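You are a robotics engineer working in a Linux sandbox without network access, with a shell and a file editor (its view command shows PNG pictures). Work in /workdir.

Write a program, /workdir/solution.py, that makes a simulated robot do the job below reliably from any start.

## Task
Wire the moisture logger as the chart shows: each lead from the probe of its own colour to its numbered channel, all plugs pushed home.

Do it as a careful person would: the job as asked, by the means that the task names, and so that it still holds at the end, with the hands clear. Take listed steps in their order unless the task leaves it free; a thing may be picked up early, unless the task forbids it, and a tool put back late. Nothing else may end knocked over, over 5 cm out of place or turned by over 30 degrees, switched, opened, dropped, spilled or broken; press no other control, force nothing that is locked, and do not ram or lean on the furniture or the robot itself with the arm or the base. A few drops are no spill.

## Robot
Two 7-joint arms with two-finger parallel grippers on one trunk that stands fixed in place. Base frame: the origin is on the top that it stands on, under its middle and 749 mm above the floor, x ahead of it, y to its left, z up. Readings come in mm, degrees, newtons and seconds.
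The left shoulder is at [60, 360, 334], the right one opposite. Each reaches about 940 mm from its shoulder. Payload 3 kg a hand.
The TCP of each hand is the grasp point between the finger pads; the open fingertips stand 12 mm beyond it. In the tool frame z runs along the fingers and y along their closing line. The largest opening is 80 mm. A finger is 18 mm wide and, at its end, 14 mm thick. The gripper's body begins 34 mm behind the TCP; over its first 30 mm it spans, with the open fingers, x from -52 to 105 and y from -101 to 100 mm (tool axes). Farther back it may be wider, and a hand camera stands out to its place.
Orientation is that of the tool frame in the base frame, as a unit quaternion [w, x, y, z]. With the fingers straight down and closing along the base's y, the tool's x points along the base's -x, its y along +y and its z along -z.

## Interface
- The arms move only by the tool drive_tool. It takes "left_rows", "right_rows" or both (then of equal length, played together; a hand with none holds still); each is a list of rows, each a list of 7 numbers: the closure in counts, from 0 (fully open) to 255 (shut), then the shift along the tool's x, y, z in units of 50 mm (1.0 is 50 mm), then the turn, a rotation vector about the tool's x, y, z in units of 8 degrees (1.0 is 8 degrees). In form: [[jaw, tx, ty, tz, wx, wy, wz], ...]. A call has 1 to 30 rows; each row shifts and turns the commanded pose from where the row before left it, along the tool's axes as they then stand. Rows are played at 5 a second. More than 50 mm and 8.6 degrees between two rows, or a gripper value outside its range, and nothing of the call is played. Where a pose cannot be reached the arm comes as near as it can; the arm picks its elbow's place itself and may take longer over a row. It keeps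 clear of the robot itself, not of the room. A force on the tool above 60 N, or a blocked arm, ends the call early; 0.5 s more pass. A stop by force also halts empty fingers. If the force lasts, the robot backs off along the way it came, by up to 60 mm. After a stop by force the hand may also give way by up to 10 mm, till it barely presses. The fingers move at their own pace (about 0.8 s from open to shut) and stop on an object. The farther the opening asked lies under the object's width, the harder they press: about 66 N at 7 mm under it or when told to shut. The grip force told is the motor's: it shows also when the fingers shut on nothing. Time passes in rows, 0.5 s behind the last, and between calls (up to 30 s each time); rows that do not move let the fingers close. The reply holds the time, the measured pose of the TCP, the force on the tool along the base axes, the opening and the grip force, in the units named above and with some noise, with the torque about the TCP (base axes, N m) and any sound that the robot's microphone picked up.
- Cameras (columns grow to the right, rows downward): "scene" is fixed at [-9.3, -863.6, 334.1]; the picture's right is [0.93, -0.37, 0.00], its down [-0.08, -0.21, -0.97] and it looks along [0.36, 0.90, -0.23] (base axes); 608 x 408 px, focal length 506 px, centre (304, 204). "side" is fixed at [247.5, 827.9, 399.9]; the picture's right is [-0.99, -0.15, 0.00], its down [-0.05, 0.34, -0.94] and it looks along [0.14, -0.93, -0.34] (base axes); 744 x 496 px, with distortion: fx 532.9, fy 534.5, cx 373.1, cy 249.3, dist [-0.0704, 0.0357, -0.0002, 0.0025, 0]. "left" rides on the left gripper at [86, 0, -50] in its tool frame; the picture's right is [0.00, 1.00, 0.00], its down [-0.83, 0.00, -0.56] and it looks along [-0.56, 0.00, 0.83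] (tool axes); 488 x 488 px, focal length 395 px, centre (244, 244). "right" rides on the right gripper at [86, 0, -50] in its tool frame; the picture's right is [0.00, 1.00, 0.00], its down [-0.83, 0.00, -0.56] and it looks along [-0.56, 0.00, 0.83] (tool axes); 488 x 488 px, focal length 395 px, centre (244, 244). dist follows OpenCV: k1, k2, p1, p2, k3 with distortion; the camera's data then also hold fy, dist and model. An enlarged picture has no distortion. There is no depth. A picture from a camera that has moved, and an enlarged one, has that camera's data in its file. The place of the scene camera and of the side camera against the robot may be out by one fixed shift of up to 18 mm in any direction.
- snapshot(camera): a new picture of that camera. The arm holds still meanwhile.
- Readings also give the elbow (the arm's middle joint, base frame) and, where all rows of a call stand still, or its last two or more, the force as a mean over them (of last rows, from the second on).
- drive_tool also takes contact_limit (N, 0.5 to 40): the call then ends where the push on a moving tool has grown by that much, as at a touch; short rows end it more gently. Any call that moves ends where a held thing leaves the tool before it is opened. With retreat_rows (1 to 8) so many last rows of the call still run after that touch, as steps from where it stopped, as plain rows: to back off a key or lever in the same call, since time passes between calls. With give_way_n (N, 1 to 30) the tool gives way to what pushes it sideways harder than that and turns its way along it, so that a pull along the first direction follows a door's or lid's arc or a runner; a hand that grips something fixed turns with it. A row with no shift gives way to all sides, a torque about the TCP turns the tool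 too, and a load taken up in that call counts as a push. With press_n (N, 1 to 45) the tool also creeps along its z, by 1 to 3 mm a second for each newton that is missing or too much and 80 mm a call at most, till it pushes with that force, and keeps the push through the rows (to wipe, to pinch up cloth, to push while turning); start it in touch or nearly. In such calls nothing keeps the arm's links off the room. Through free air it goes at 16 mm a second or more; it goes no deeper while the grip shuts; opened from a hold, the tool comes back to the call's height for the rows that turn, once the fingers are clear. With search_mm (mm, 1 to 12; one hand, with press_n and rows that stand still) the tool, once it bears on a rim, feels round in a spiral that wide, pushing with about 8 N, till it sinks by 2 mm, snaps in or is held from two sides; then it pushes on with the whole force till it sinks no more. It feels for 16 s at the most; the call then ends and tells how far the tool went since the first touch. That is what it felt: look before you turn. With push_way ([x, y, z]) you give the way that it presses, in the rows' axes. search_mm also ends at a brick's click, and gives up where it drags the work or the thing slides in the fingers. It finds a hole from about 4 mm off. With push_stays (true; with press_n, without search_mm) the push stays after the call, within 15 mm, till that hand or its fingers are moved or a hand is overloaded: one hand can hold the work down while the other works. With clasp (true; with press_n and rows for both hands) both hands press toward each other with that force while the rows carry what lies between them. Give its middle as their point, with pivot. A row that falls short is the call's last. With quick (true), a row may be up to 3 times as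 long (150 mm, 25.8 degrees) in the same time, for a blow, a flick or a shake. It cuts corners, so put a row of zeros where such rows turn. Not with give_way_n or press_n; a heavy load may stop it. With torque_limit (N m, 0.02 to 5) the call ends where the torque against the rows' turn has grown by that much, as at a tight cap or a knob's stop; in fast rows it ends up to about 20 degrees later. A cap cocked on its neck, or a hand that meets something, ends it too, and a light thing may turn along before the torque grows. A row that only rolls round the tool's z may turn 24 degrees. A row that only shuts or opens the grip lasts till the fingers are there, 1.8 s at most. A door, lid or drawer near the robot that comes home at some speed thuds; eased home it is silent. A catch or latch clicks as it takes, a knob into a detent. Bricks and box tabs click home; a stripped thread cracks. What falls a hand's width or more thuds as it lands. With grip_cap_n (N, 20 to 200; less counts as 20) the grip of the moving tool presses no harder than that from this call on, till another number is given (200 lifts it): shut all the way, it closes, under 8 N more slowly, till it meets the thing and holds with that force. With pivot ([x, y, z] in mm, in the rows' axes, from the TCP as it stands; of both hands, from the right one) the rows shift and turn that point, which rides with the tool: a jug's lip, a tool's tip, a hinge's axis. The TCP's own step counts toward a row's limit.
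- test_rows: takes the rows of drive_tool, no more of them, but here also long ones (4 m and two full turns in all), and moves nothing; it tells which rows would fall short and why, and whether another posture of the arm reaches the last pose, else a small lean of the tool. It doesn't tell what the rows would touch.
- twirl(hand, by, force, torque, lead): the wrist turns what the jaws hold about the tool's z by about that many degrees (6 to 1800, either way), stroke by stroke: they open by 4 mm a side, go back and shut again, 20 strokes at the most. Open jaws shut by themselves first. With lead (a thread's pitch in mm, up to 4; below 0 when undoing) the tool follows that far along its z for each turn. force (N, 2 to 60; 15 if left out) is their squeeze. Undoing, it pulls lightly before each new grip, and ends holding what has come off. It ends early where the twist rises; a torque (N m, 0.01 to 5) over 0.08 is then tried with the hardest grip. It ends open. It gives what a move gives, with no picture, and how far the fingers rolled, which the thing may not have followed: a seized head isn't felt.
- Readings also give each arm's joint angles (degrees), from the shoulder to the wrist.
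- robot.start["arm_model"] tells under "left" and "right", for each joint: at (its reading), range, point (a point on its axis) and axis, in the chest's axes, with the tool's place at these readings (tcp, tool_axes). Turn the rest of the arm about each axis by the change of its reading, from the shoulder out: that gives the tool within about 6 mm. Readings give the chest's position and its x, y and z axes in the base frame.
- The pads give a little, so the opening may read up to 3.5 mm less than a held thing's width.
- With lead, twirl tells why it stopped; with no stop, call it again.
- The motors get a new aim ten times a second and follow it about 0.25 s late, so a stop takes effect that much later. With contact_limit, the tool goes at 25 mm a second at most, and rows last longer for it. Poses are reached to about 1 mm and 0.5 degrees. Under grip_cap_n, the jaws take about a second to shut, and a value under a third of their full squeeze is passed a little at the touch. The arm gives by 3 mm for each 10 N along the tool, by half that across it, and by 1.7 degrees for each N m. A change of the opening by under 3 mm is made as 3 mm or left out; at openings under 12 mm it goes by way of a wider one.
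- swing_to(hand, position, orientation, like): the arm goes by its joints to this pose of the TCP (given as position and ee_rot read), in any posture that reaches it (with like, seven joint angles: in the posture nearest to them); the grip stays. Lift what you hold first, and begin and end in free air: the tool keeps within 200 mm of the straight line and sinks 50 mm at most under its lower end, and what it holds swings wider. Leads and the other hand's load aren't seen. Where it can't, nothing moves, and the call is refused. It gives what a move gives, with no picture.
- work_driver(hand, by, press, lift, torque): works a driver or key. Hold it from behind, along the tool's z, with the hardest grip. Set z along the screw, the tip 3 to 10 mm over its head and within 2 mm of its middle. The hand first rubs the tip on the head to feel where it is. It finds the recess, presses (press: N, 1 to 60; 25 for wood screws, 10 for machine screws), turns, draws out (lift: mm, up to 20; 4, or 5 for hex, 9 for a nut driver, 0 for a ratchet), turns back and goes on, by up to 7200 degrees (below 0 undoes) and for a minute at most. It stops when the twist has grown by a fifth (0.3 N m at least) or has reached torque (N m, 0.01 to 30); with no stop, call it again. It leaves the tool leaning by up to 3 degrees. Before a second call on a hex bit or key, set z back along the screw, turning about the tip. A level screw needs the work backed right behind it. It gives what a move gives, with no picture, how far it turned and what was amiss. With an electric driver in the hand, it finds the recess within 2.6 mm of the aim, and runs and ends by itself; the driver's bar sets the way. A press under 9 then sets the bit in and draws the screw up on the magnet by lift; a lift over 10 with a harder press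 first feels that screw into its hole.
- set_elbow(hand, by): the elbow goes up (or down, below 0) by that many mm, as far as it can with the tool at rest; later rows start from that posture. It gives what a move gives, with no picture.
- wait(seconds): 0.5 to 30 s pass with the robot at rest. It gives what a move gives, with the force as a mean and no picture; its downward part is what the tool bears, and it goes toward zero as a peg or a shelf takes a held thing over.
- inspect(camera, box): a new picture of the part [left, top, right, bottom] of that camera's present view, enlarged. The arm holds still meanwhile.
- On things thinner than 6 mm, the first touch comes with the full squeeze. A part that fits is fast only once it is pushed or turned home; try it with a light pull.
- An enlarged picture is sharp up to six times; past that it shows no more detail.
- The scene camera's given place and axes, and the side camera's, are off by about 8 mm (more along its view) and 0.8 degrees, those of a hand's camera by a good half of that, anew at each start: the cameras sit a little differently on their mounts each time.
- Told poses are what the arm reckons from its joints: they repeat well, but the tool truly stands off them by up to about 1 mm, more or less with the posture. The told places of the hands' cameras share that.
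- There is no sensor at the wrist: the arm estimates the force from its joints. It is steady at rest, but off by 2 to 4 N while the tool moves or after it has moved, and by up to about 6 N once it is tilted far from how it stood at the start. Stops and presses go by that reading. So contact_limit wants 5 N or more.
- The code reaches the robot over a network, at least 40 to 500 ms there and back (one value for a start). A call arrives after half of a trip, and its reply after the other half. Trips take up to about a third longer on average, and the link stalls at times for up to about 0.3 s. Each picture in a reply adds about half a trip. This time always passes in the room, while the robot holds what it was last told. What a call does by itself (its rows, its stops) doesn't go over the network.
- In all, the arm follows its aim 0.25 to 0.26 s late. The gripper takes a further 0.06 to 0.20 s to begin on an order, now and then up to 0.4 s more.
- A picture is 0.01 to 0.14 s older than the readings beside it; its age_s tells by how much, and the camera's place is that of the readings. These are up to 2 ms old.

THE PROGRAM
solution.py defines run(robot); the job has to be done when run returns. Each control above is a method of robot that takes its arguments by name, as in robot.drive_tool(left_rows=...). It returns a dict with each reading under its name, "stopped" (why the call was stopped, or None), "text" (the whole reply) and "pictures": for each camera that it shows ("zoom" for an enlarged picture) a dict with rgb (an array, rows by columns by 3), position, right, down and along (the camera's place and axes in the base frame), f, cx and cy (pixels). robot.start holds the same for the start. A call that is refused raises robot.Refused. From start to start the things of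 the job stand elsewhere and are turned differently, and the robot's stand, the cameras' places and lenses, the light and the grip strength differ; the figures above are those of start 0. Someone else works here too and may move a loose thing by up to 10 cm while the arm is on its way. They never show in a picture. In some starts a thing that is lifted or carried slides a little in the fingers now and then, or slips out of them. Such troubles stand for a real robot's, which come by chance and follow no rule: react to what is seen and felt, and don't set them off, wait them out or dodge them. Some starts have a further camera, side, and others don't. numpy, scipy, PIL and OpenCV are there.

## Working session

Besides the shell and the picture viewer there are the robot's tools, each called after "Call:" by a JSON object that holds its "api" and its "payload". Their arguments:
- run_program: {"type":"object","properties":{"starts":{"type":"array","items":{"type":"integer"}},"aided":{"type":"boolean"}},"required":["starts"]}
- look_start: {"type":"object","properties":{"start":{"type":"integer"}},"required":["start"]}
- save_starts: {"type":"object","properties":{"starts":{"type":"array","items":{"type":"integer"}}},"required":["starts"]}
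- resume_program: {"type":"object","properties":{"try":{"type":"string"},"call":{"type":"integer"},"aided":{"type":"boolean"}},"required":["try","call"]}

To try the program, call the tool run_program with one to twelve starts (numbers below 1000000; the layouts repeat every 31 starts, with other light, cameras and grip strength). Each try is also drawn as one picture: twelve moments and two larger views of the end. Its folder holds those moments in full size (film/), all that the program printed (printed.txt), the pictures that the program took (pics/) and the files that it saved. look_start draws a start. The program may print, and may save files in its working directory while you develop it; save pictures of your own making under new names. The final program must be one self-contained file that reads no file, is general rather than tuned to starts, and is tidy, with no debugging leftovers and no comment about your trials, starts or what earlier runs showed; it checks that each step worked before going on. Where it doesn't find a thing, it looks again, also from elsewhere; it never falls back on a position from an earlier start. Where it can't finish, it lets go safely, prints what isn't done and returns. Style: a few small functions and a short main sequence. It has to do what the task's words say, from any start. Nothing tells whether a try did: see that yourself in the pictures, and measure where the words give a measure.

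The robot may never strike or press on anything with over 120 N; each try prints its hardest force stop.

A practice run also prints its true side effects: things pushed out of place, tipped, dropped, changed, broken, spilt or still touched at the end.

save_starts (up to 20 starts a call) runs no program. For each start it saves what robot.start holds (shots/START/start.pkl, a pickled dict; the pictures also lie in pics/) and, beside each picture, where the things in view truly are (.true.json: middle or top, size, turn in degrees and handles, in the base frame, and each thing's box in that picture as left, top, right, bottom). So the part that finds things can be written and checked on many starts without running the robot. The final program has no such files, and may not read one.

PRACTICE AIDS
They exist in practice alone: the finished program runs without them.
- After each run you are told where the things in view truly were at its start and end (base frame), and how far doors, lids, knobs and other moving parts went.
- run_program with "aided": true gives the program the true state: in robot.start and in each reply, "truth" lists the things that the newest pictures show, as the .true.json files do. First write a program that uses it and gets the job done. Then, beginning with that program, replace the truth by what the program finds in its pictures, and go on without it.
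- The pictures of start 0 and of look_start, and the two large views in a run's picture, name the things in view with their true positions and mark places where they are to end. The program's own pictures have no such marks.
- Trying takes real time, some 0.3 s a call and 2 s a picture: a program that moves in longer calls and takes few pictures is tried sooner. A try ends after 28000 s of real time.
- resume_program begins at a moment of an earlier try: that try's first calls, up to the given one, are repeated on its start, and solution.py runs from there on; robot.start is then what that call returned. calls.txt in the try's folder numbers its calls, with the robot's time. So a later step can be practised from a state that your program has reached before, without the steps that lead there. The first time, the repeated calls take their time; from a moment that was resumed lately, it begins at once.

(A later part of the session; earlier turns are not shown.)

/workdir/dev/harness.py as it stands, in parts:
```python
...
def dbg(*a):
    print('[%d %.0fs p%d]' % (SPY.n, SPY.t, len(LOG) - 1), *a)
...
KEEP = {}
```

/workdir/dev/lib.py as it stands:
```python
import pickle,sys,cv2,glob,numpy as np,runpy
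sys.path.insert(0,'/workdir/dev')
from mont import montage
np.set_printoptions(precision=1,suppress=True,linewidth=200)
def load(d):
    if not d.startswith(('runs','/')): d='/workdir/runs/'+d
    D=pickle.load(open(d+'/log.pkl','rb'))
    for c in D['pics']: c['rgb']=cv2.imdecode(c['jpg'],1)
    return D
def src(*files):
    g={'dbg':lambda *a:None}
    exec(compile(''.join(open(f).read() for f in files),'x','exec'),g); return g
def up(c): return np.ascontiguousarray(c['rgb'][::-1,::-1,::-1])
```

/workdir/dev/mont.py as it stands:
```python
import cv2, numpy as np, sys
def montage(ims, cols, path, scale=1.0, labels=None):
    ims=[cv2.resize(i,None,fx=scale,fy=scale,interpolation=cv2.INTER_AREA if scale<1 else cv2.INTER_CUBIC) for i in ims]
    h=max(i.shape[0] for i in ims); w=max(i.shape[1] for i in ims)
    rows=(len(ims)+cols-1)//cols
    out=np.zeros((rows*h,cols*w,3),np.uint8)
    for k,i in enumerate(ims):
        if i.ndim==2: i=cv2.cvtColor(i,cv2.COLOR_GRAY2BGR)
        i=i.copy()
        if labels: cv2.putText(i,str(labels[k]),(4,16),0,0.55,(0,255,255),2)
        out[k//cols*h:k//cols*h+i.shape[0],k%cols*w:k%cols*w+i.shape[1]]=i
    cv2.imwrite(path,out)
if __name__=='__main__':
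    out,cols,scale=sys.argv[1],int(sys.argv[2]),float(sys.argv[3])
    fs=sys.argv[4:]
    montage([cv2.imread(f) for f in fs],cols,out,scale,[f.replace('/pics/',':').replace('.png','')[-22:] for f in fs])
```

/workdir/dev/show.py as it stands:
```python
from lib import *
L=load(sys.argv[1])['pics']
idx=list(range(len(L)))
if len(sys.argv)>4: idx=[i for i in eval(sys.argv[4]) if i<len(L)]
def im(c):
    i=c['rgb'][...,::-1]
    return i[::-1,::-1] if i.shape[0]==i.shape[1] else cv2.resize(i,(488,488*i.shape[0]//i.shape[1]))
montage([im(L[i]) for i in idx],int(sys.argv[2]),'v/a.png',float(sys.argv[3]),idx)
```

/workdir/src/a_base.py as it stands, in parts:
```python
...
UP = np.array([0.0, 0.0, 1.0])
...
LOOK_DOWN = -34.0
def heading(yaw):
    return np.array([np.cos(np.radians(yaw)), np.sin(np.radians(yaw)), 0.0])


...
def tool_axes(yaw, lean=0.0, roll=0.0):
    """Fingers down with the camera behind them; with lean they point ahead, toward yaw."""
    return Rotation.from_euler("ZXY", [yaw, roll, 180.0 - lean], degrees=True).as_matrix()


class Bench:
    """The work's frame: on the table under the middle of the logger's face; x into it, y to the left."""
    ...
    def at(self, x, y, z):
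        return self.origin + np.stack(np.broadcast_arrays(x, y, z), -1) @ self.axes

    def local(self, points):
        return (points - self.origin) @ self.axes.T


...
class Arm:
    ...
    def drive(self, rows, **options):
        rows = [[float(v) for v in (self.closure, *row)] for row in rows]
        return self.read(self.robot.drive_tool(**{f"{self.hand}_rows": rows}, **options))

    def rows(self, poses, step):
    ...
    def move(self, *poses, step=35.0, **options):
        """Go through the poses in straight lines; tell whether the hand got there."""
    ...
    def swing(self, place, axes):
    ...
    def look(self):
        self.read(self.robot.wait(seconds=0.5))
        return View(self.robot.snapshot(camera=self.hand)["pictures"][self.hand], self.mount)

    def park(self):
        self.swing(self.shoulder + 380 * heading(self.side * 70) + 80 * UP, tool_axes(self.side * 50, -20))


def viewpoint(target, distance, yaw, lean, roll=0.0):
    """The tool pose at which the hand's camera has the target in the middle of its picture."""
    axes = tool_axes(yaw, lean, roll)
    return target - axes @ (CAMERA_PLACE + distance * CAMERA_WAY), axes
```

View /workdir/v/b.png

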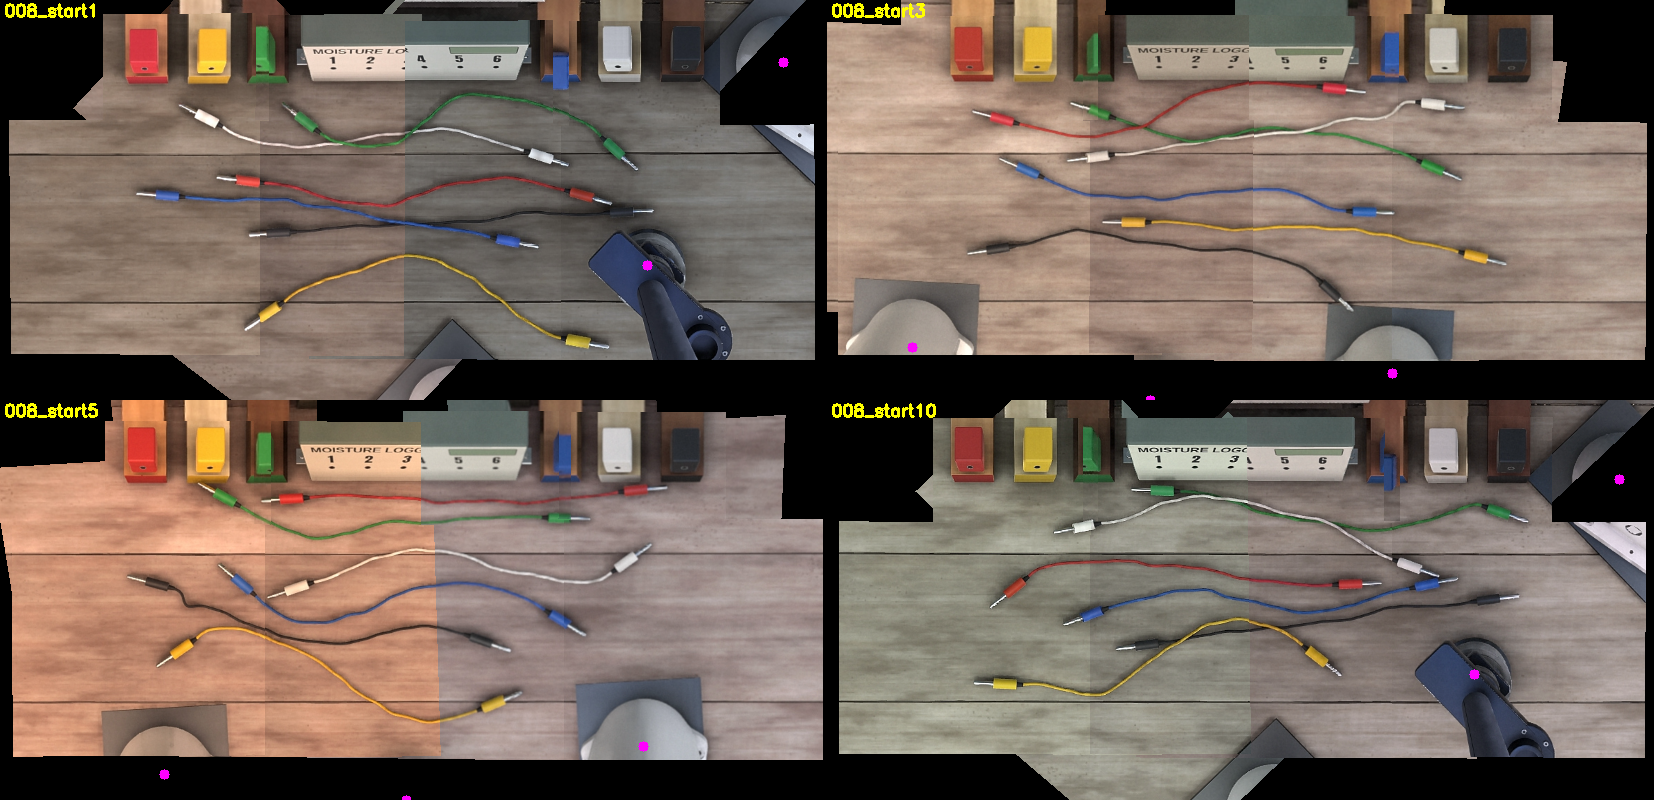

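```bash
cd /workdir && cat > dev/layouts.py <<'E'
from lib import *
import json
globals().update(src('src/a_base.py'))
def layout(s):
    th={}
    for f in glob.glob(f'shots/{s}/pics/*.true.json'):
        for t in json.load(open(f))['things']:
            th[(t['name'],tuple(t.get('centre',t.get('top',[]))))]=t
    return list(th.values())
if __name__=='__main__':
    for t in layout(0):
        if 'plug' not in t['name'] and 'lead' not in t['name']: print({k:v for k,v in t.items() if k!='box'})
    print([sum('plug' in t['name'] for t in layout(s)) for s in range(31)])
E
python3 dev/layouts.py
```

```text
[10, 10, 10, 10, 10, 10, 10, 10, 10, 10, 10, 10, 10, 10, 10, 10, 10, 10, 10, 10, 10, 10, 10, 10, 10, 10, 10, 10, 10, 10, 10]
```

```bash
cd /workdir && python3 - <<'E'
import sys; sys.path.insert(0,'dev')
from layouts import *
for t in layout(0): print({k:v for k,v in t.items() if k not in('box','size','foot_top_z')})
T=json.load(open('shots/0/pics/000_scene.true.json')); print(T.keys())
E
ls runs; ls runs/009_start5; cat runs/009_start5/printed.txt | head
```

```text
{'name': 'red lead', 'centre': [427.0, -109.0, -6.0], 'corners': [[444.0, -339.0, -2.0], [378.0, 118.0, -2.0], [378.0, 118.0, -2.0], [444.0, -339.0, -2.0]], 'top_z': -2.0}
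{'name': 'red plug', 'centre': [367.0, 151.0, -2.0], 'yaw': -161.0, 'tilt': 90}
{'name': 'red plug', 'centre': [438.0, -373.0, -2.0], 'yaw': -9.0, 'tilt': 90}
{'name': 'yellow lead', 'centre': [198.0, -20.0, -6.0], 'corners': [[243.0, -248.0, -2.0], [176.0, 209.0, -2.0], [176.0, 209.0, -2.0], [243.0, -248.0, -2.0]], 'top_z': -2.0}
{'name': 'yellow plug', 'centre': [170.0, 243.0, -2.0], 'yaw': -171.0, 'tilt': 90}
{'name': 'yellow plug', 'centre': [249.0, -283.0, -2.0], 'yaw': 11.0, 'tilt': 90}
{'name': 'green lead', 'centre': [435.0, 76.0, -6.0], 'corners': [[487.0, -149.0, -2.0], [385.0, 298.0, -2.0], [385.0, 298.0, -2.0], [487.0, -149.0, -2.0]], 'top_z': -2.0}
{'name': 'green plug', 'centre': [367.0, 328.0, -2.0], 'yaw': -151.0, 'tilt': 90}
{'name': 'green plug', 'centre': [497.0, -183.0, -2.0], 'yaw': 17.0, 'tilt': 90}
{'name': 'blue lead', 'centre': [318.0, -96.0, -6.0], 'corners': [[352.0, -327.0, -2.0], [286.0, 135.0, -2.0], [286.0, 135.0, -2.0], [352.0, -327.0, -2.0]], 'top_z': -2.0}
{'name': 'blue plug', 'centre': [282.0, 169.0, -2.0], 'yaw': -172.0, 'tilt': 90}
{'name': 'blue plug', 'centre': [357.0, -361.0, -2.0], 'yaw': 8.0, 'tilt': 90}
{'name': 'white lead', 'centre': [352.0, -72.0, -4.0], 'corners': [[429.0, -284.0, -2.0], [308.0, 144.0, -2.0], [306.0, 140.0, -3.0], [429.0, -284.0, -2.0]], 'top_z': -1.0}
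{'name': 'white plug', 'centre': [322.0, 176.0, -2.0], 'yaw': -24.0, 'tilt': 90}
{'name': 'white plug', 'centre': [429.0, -319.0, -2.0], 'yaw': -179.0, 'tilt': 90}
{'name': 'black lead', 'centre': [247.0, 12.0, -6.0], 'corners': [[230.0, 244.0, -2.0], [230.0, 244.0, -2.0], [262.0, -221.0, -2.0], [262.0, -221.0, -2.0]], 'top_z': -2.0}
dict_keys(['time_s', 'things'])
003_start0
004_start0
005_start0
006_start0
007_start0
008_start1
008_start10
008_start3
008_start5
009_start5
calls.txt
film
film.png
log.pkl
out.txt
pics
printed.txt
solution.py
trace.txt
```

```bash
cd /workdir && python3 - <<'E'
import sys; sys.path.insert(0,'dev')
from layouts import *
col=dict(red=(0,0,255),yellow=(0,200,230),green=(0,170,0),blue=(255,60,0),white=(170,170,170),black=(0,0,0))
ims=[]
P=lambda p:(int((800-p[1])/4.2),int((680-p[0])/4.2))
for s in range(31):
    im=np.full((185,350,3),255,np.uint8)
    for y in (360,-360):
        cv2.circle(im,P((60,y)),int(270/4.2),(200,200,255),1); cv2.circle(im,P((60,y)),int(790/4.2),(200,255,200),1); cv2.circle(im,P((60,y)),20,(200,200,200),-1)
    cv2.circle(im,P((0,0)),10,(200,200,200),-1)
    for t in layout(s):
        c=col[t['name'].split()[0]]
        if 'lead' in t['name']:
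            C=np.array(t['corners']); i,j=np.unravel_index(np.linalg.norm(C[:,None]-C,axis=2).argmax(),(4,4)); cv2.line(im,P(C[i]),P(C[j]),c,1)
        elif 'plug' in t['name']:
            d=heading(t['yaw']-90)*37; cv2.line(im,P(t['centre']+d),P(t['centre']-d),c,3)
    ims.append(im)
montage(ims,5,'v/a.png',1,list(range(31)))
E
```

```text
(no output)
```

View /workdir/v/a.png

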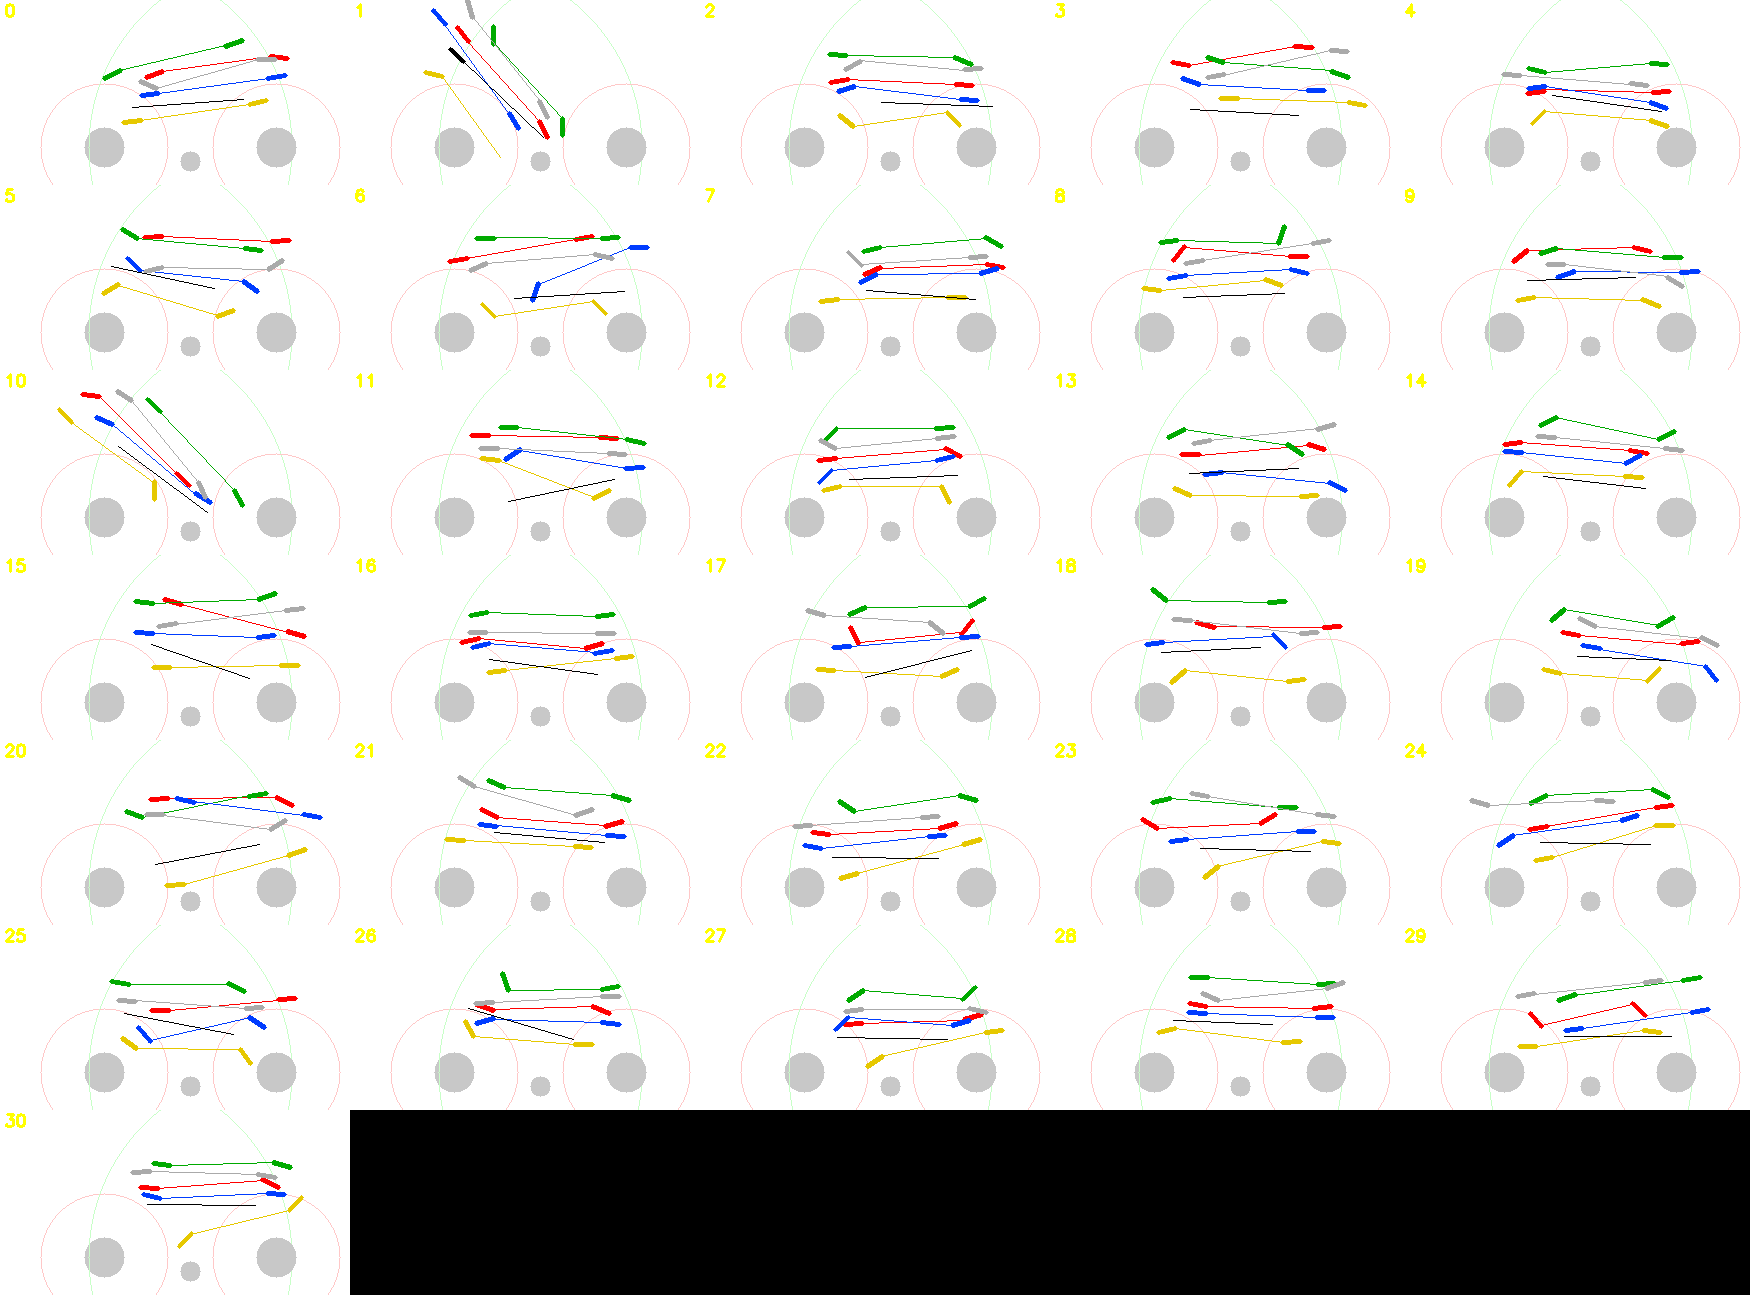

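```bash
cd /workdir
cat > dev/exp.py <<'E'


def jaw(w): return 255*(1-w/80)
def drop(lean): return 12*np.cos(np.radians(lean))+9*abs(np.sin(np.radians(lean)))
def run(robot):
    L,R = Arm(robot,'left'), Arm(robot,'right'); b=Bench([478.9,-37.9,-1],-3.31)
    L.mount[:]=[-1.8,-3.4,7,.2,.5,-.2]; R.mount[:]=[1.3,.8,-8.3,.2,-.2,0]
    def rise(arm): arm.move((arm.place*[1,1,0]+340*UP,arm.axes),step=48)
    def go(arm,p,A): rise(arm); arm.swing(p*[1,1,0]+340*UP,A); arm.move((p,A),step=48)
    def top(arm,x,y):
        arm.move((arm.place+60*UP,arm.axes)); arm.closure=0; go(arm,*viewpoint(b.at(x,y,0),330,b.yaw,LOOK_DOWN)); arm.look()
    def plug(name,near):
        t=min((t for t in SPY.truth if t['name']==name+' plug'),key=lambda t:np.linalg.norm(b.local(np.array(t['centre']))[:2]-near))
        dbg(t); y=t['yaw']-90
        if heading(y)@heading(b.yaw+90)*near[1]<0: y+=180
        return (np.array(t['centre'])-10*heading(y))*[1,1,0]+b.origin*UP,y
    def pick(arm,p,yaw,lean,opening,h,cap):
        A=tool_axes(yaw,lean); arm.closure=jaw(opening); q=p+(h+drop(lean))*UP
        go(arm,q+110*UP,A); arm.move((q+14*UP,A),step=25); arm.move((q-3*UP,A),step=3,contact_limit=6); dbg('touch',b.local(arm.place)[2]-drop(lean),arm.force)
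        arm.move((arm.place+0.7*UP,A)); arm.closure=255; arm.drive([[0]*6],grip_cap_n=cap); arm.look(); dbg('width',arm.width,b.local(arm.place)[2]-drop(lean),arm.force); return arm.place[2]-b.origin[2]
    def put(arm,x,y,z,yaw,lean,opening):
        A=tool_axes(yaw,lean); arm.move((arm.place+40*UP,arm.axes),(b.at(x,y,z+40),arm.axes),(b.at(x,y,z+40),A),step=20); arm.look(); dbg('width',arm.width,arm.force)
        arm.move((b.at(x,y,z+1),A),step=10); arm.closure=jaw(opening); arm.drive([[0]*6]); top(arm,x+40,y)
    for arm in (L,R): rise(arm)
    L.park(); top(R,-90,-300); p,y=plug('red',(-15,-345))
    z=pick(R,p,y+90,8,46,11,40); put(R,-110,-380,z,y+90,8,46)
    R.park(); top(L,-90,230); p,y=plug('red',(-28,182))
    z=pick(L,p+2*heading(b.yaw),y-90,16,46,11,40); put(L,-120,200,z,y-90,16,46)
    top(L,-200,-200)
    z=pick(L,b.at(-172,-165,0),b.yaw-122,0,18,0,20); put(L,-210,-90,z,b.yaw-60,0,18)
    top(L,-300,0)
    z=pick(L,b.at(-293,90,0),b.yaw-132+45,0,44,0,20); put(L,-293,-60,z,b.yaw-90,0,18)
    KEEP.update(bench=(b.origin, b.yaw), mounts={a.hand: a.mount for a in (L,R)})
E
cat src/a_base.py dev/exp.py dev/harness.py > solution.py
```

```text
(no output)
```

Call:
{"api": "run_program", "payload": {"starts": [5], "aided": true}}

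```text
start 5: the program ran to its end; ended at 179 s after 108 calls; force stops 0; side effects: none; picture: runs/010_start5/film.png
truly, at the start (base frame, mm): red lead middle [448.0, -111.0, 1.0]; red plug middle [461.0, 156.0, 5.0], turned 1.0 degrees; red plug middle [445.0, -379.0, 5.0], turned -178.0 degrees; yellow lead middle [193.0, 95.0, 1.0]; yellow plug middle [242.0, 332.0, 5.0], turned -148.0 degrees; yellow plug middle [141.0, -147.0, 5.0], turned 20.0 degrees; green lead middle [417.0, 4.0, 1.0]; green plug middle [474.0, 255.0, 5.0], turned 147.0 degrees; green plug middle [409.0, -262.0, 5.0], turned -4.0 degrees; blue lead middle [298.0, -4.0, 1.0]; blue plug middle [346.0, 236.0, 5.0], turned 136.0 degrees; blue plug middle [253.0, -252.0, 5.0], turned -34.0 degrees; white lead middle [345.0, -103.0, 1.0]; white plug middle [325.0, 155.0, 5.0], turned 16.0 degrees; white plug middle [343.0, -357.0, 5.0], turned -148.0 degrees; black lead middle [268.0, 124.0, 2.0]
truly, at the end (base frame, mm): red lead middle [408.0, -83.0, 2.0]; red plug middle [370.0, 180.0, 5.0], turned 1.0 degrees; red plug middle [444.0, -347.0, 6.0], turned -176.0 degrees; yellow lead middle [203.0, 97.0, 1.0]; yellow plug middle [243.0, 336.0, 6.0], turned -145.0 degrees; yellow plug middle [140.0, -148.0, 6.0], turned 15.0 degrees; green lead middle [417.0, 4.0, 1.0]; green plug middle [474.0, 255.0, 5.0], turned 147.0 degrees; green plug middle [409.0, -262.0, 5.0], turned -4.0 degrees; blue lead middle [267.0, 71.0, 3.0]; blue plug middle [357.0, 314.0, 6.0], turned 142.0 degrees; blue plug middle [296.0, -183.0, 6.0], turned 23.0 degrees; white lead middle [345.0, -103.0, 1.0]; white plug middle [325.0, 155.0, 5.0], turned 16.0 degrees; white plug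 middle [343.0, -357.0, 5.0], turned -148.0 degrees; black lead middle [267.0, 124.0, 1.0]
```

```bash
cd /workdir && cut -c1-150 runs/010_start5/out.txt; grep -n "stopped\|reach\|REFU" runs/010_start5/trace.txt | cut -c1-300; python3 dev/show.py 010_start5 6 0.6
```

```text
[9 13s p0] {'name': 'red plug', 'centre': [445.0, -379.0, 5.0], 'size': [14.0, 14.0, 74.0], 'yaw': -178.0, 'tilt': 90, 'foot_top_z': [-3.0, 13.0]}
[14 22s p0] touch 15.164225266460566 [0.4 0.2 0.5]
[18 27s p1] width 0.0 16.164225266460566 [ 0.7  1.  -1.2]
[21 32s p2] width 0.0 [ 1.1  0.6 -1.9]
[36 59s p4] {'name': 'red plug', 'centre': [461.0, 156.0, 5.0], 'size': [14.0, 14.0, 74.0], 'yaw': 1.0, 'tilt': 90, 'foot_top_z': [-3.0, 13.0]}
[41 69s p4] touch 9.084123446387181 [0.  1.  1.1]
[45 73s p5] width 32.8 10.084123446387181 [0.1 1.3 0.3]
[48 78s p6] width 32.8 [0.1 0.1 0.4]
[67 112s p8] touch -0.09999999999999964 [0.6 0.7 1.1]
[71 116s p9] width 3.1 0.6999999999999993 [0.6 0.7 0.7]
[74 122s p10] width 3.1 [0.2 0.1 1. ]
[93 153s p12] touch 3.6999999999999993 [1.1 0.7 3.9]
[97 161s p13] width 0.0 4.100000000000001 [ 0.3 -0.3  1.3]
[100 166s p14] width 0.0 [0.  0.5 0.9]
real 124 s, cpu 1 s
13:14 22.3 drive_tool right pick/move/drive posit=[444.9,-369.0,27.3] ft_fo=[0.4,0.2,0.5] grip_=46.0 joint=[-2.8,19.8,3.2,159.8,8.1,-7.8,-9.7] stopped in row 6 (right hand): the force on the tool changed by as much as was asked; the commanded pose now lies on the row's line, as far along as the tool
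45:52 84.8 drive_tool left put/top/go/rise/move/drive posit=[368.3,168.9,102.4] ft_fo=[-0.7,1.6,0.3] grip_=79.8 joint=[-55.0,6.6,75.9,161.2,-79.8,12.1,98.8] stops so far: 1 stopped in row 1 (left hand): the arm was blocked (arm near the robot's body); the commanded pose is now the measured one
58:67 111.7 drive_tool left pick/move/drive posit=[297.6,-193.1,10.9] ft_fo=[0.6,0.7,1.1] grip_=17.8 joint=[64.7,40.1,1.9,112.9,-2.3,27.2,-57.0] stops so far: 1 stopped in row 6 (left hand): the force on the tool changed by as much as was asked; the commanded pose now lies on the row's line, as far 
80:93 152.7 drive_tool left pick/move/drive posit=[191.8,68.4,14.7] ft_fo=[1.1,0.7,3.9] grip_=44.3 joint=[64.5,17.7,0.0,166.0,-3.6,-3.7,-22.0] stops so far: 1 stopped in row 6 (left hand): the force on the tool changed by as much as was asked; the commanded pose now lies on the row's line, as far al
```

View /workdir/v/a.png

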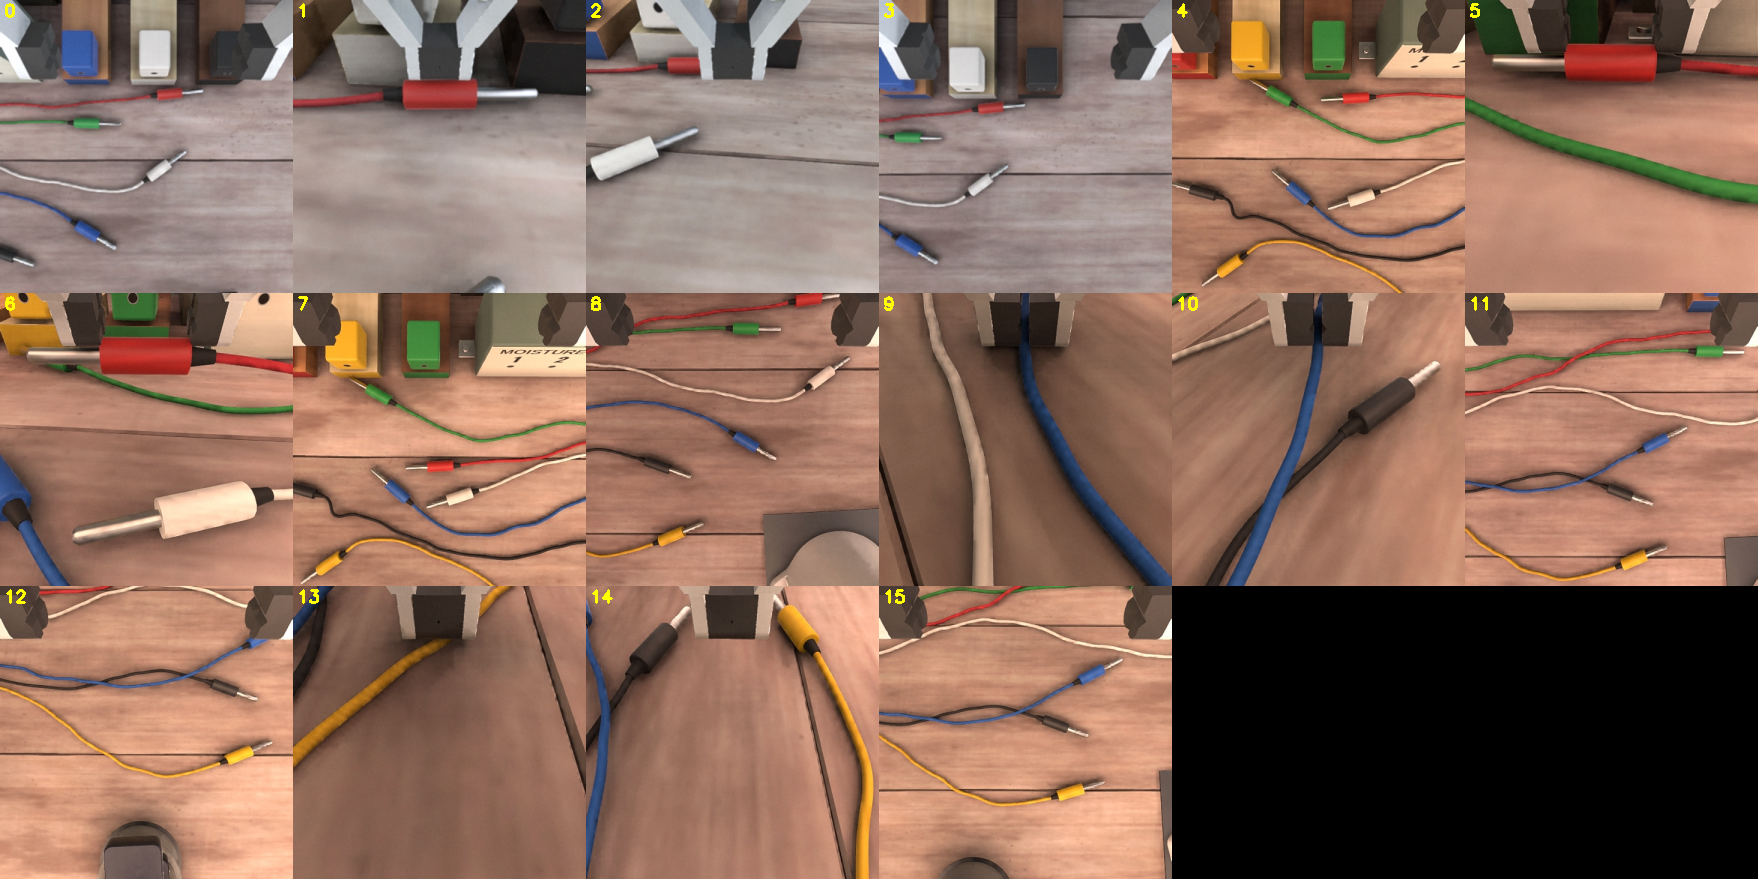

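```bash
cd /workdir && sed -n 31,48p runs/010_start5/trace.txt | cut -c1-200; ls runs/010_start5/film
```

```text
36 58.7 snapshot None top/look  pic 4
37 60.7 drive_tool left pick/go/rise/move/drive posit=[444.0,194.9,340.2] ft_fo=[-0.3,-0.2,1.0] grip_=46.0 joint=[11.4,-2.1,7.4,117.8,8.8,96.8,14.0]
38 63.0 swing_to left pick/go/swing posit=[462.9,145.9,339.7] ft_fo=[0.0,1.3,0.6] grip_=46.0 joint=[29.1,-22.6,1.0,145.2,-11.4,44.2,38.4]
39 64.9 drive_tool left pick/go/move/drive posit=[463.1,145.2,134.8] ft_fo=[-0.3,1.8,1.7] grip_=46.0 joint=[21.3,4.6,3.0,152.2,-37.8,11.0,61.4]
40 66.5 drive_tool left pick/move/drive posit=[464.1,146.0,36.5] ft_fo=[0.7,0.8,1.1] grip_=46.0 joint=[37.5,25.0,-17.6,141.3,-76.5,-1.0,100.2]
41 68.6 drive_tool left pick/move/drive posit=[462.3,146.2,22.1] ft_fo=[0.0,1.0,1.1] grip_=46.0 joint=[40.0,28.3,-20.3,139.3,-80.6,-3.1,105.4]
42 69.7 drive_tool left pick/move/drive posit=[462.2,146.5,21.9] ft_fo=[0.4,0.8,-0.2] grip_=46.0 joint=[42.3,28.9,-22.6,138.4,-84.7,-4.2,109.6]
43 71.8 drive_tool left pick/drive posit=[462.6,146.3,23.1] ft_fo=[0.2,1.2,0.3] grip_=32.8 joint=[42.0,28.7,-22.4,138.6,-84.1,-4.0,108.9]
45 73.1 snapshot None pick/look  pic 5
46 76.8 drive_tool left put/move/drive posit=[370.9,168.0,63.4] ft_fo=[0.1,0.2,0.4] grip_=32.8 joint=[-0.6,12.1,21.8,155.1,-97.2,10.6,117.4]
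48 78.1 snapshot None put/look  pic 6
49 80.3 drive_tool left put/move/drive posit=[370.7,169.4,23.5] ft_fo=[1.1,1.2,0.5] grip_=32.8 joint=[-37.9,35.0,54.8,153.1,-111.4,32.5,118.2]
50 81.8 drive_tool left put/drive posit=[370.4,169.3,23.6] ft_fo=[1.1,1.1,0.6] grip_=45.8 joint=[-37.8,34.9,54.8,153.2,-111.3,32.4,118.2]
51 83.1 drive_tool left put/top/move/drive posit=[369.7,168.8,83.9] ft_fo=[-0.9,0.5,-0.4] grip_=45.8 joint=[-47.7,16.8,67.4,158.4,-92.6,20.1,107.4]
52 84.8 drive_tool left put/top/go/rise/move/drive posit=[368.3,168.9,102.4] ft_fo=[-0.7,1.6,0.3] grip_=79.8 joint=[-55.0,6.6,75.9,161.2,-79.8,12.1,98.8] stops so far: 1 stopped in row 1 (left hand): 
53 88.0 swing_to left put/top/go/swing posit=[452.6,163.3,340.3] ft_fo=[-0.2,-0.4,1.4] grip_=79.8 joint=[8.1,1.4,13.7,113.9,9.8,97.1,16.7] stops so far: 1
54 89.5 drive_tool left put/top/go/move/drive posit=[452.0,165.1,238.4] ft_fo=[-0.6,-1.2,1.2] grip_=79.8 joint=[8.5,7.8,13.7,121.7,9.0,83.5,15.9] stops so far: 1
56 90.9 snapshot None put/top/look  pic 7
00_0s.png
01_17s.png
02_28s.png
03_46s.png
04_57s.png
05_77s.png
06_88s.png
07_106s.png
08_121s.png
09_144s.png
10_161s.png
11_179s.png
```

View /workdir/runs/010_start5/film.png

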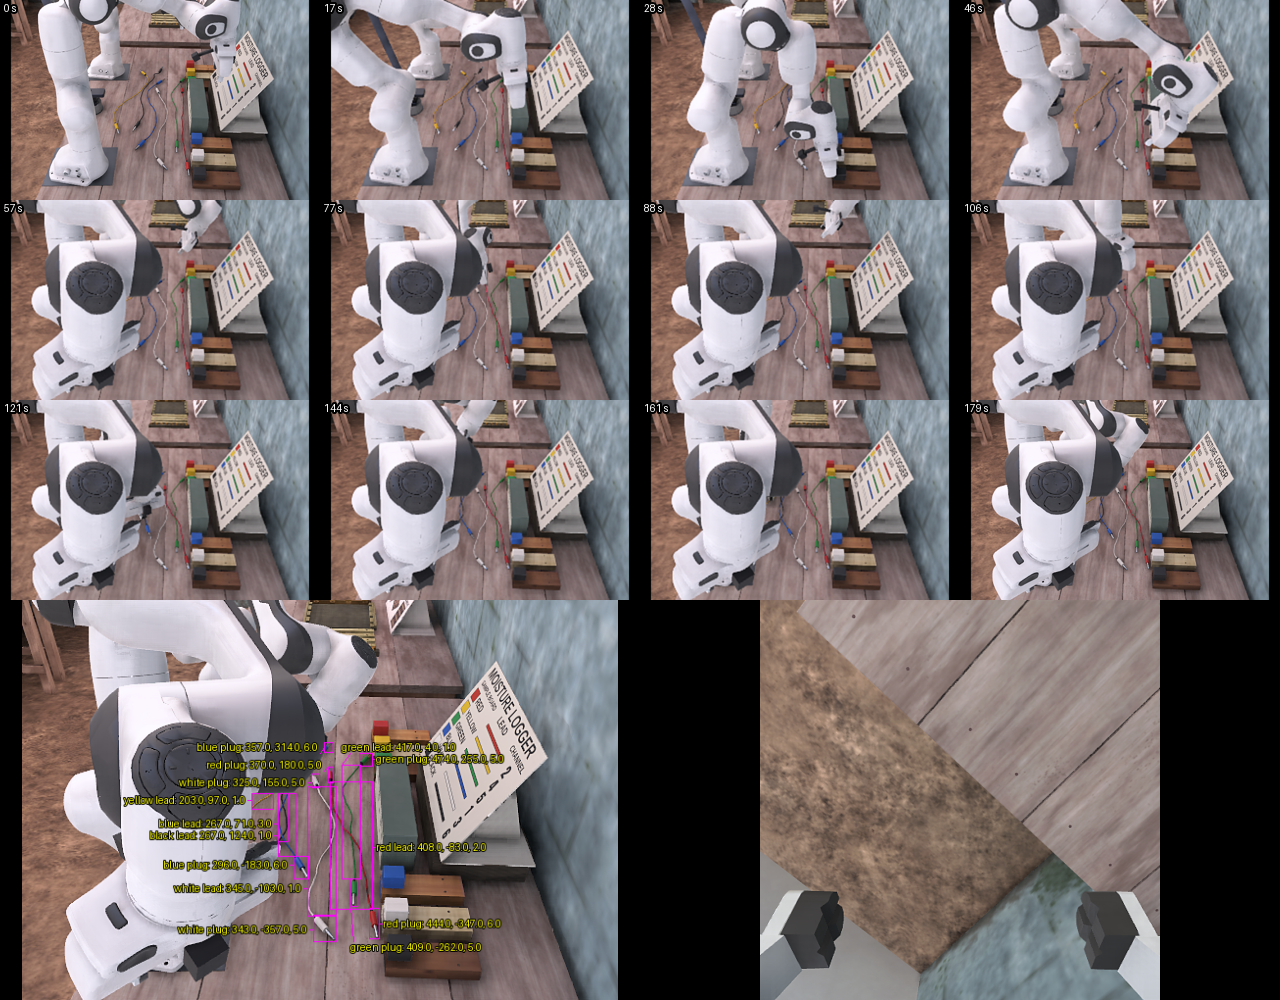

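```bash
cd /workdir
python3 - <<'E'
import sys; sys.path.insert(0,'dev')
from lib import *
ims=[]
for d in ('008_start1','008_start5'):
    D=load(d)
    print([(i,c['tag'],c['cam'][0]) for i,c in enumerate(D['pics'])])
    for tag,k in (('chart',0),('probes',-1),('cal',2)):
        ims.append(up([c for c in D['pics'] if c['tag']==tag][k]))
montage(ims,3,'v/a.png',1,list(range(6)))
E
```

```text
[(0, 'first', 'r'), (1, 'first', 'l'), (2, 'cal', 'l'), (3, 'cal', 'l'), (4, 'cal', 'l'), (5, 'cal', 'l'), (6, 'cal', 'l'), (7, 'chart', 'l'), (8, 'probes', 'l'), (9, 'top', 'l'), (10, 'top', 'l'), (11, 'close', 'l'), (12, 'close', 'l'), (13, 'cal', 'r'), (14, 'cal', 'r'), (15, 'cal', 'r'), (16, 'cal', 'r'), (17, 'cal', 'r'), (18, 'chart', 'r'), (19, 'probes', 'r'), (20, 'top', 'r'), (21, 'top', 'r')]
[(0, 'first', 'r'), (1, 'first', 'l'), (2, 'cal', 'l'), (3, 'cal', 'l'), (4, 'cal', 'l'), (5, 'cal', 'l'), (6, 'cal', 'l'), (7, 'chart', 'l'), (8, 'probes', 'l'), (9, 'top', 'l'), (10, 'top', 'l'), (11, 'close', 'l'), (12, 'close', 'l'), (13, 'cal', 'r'), (14, 'cal', 'r'), (15, 'cal', 'r'), (16, 'cal', 'r'), (17, 'cal', 'r'), (18, 'chart', 'r'), (19, 'probes', 'r'), (20, 'top', 'r'), (21, 'top', 'r'), (22, 'close', 'r'), (23, 'close', 'r')]
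```

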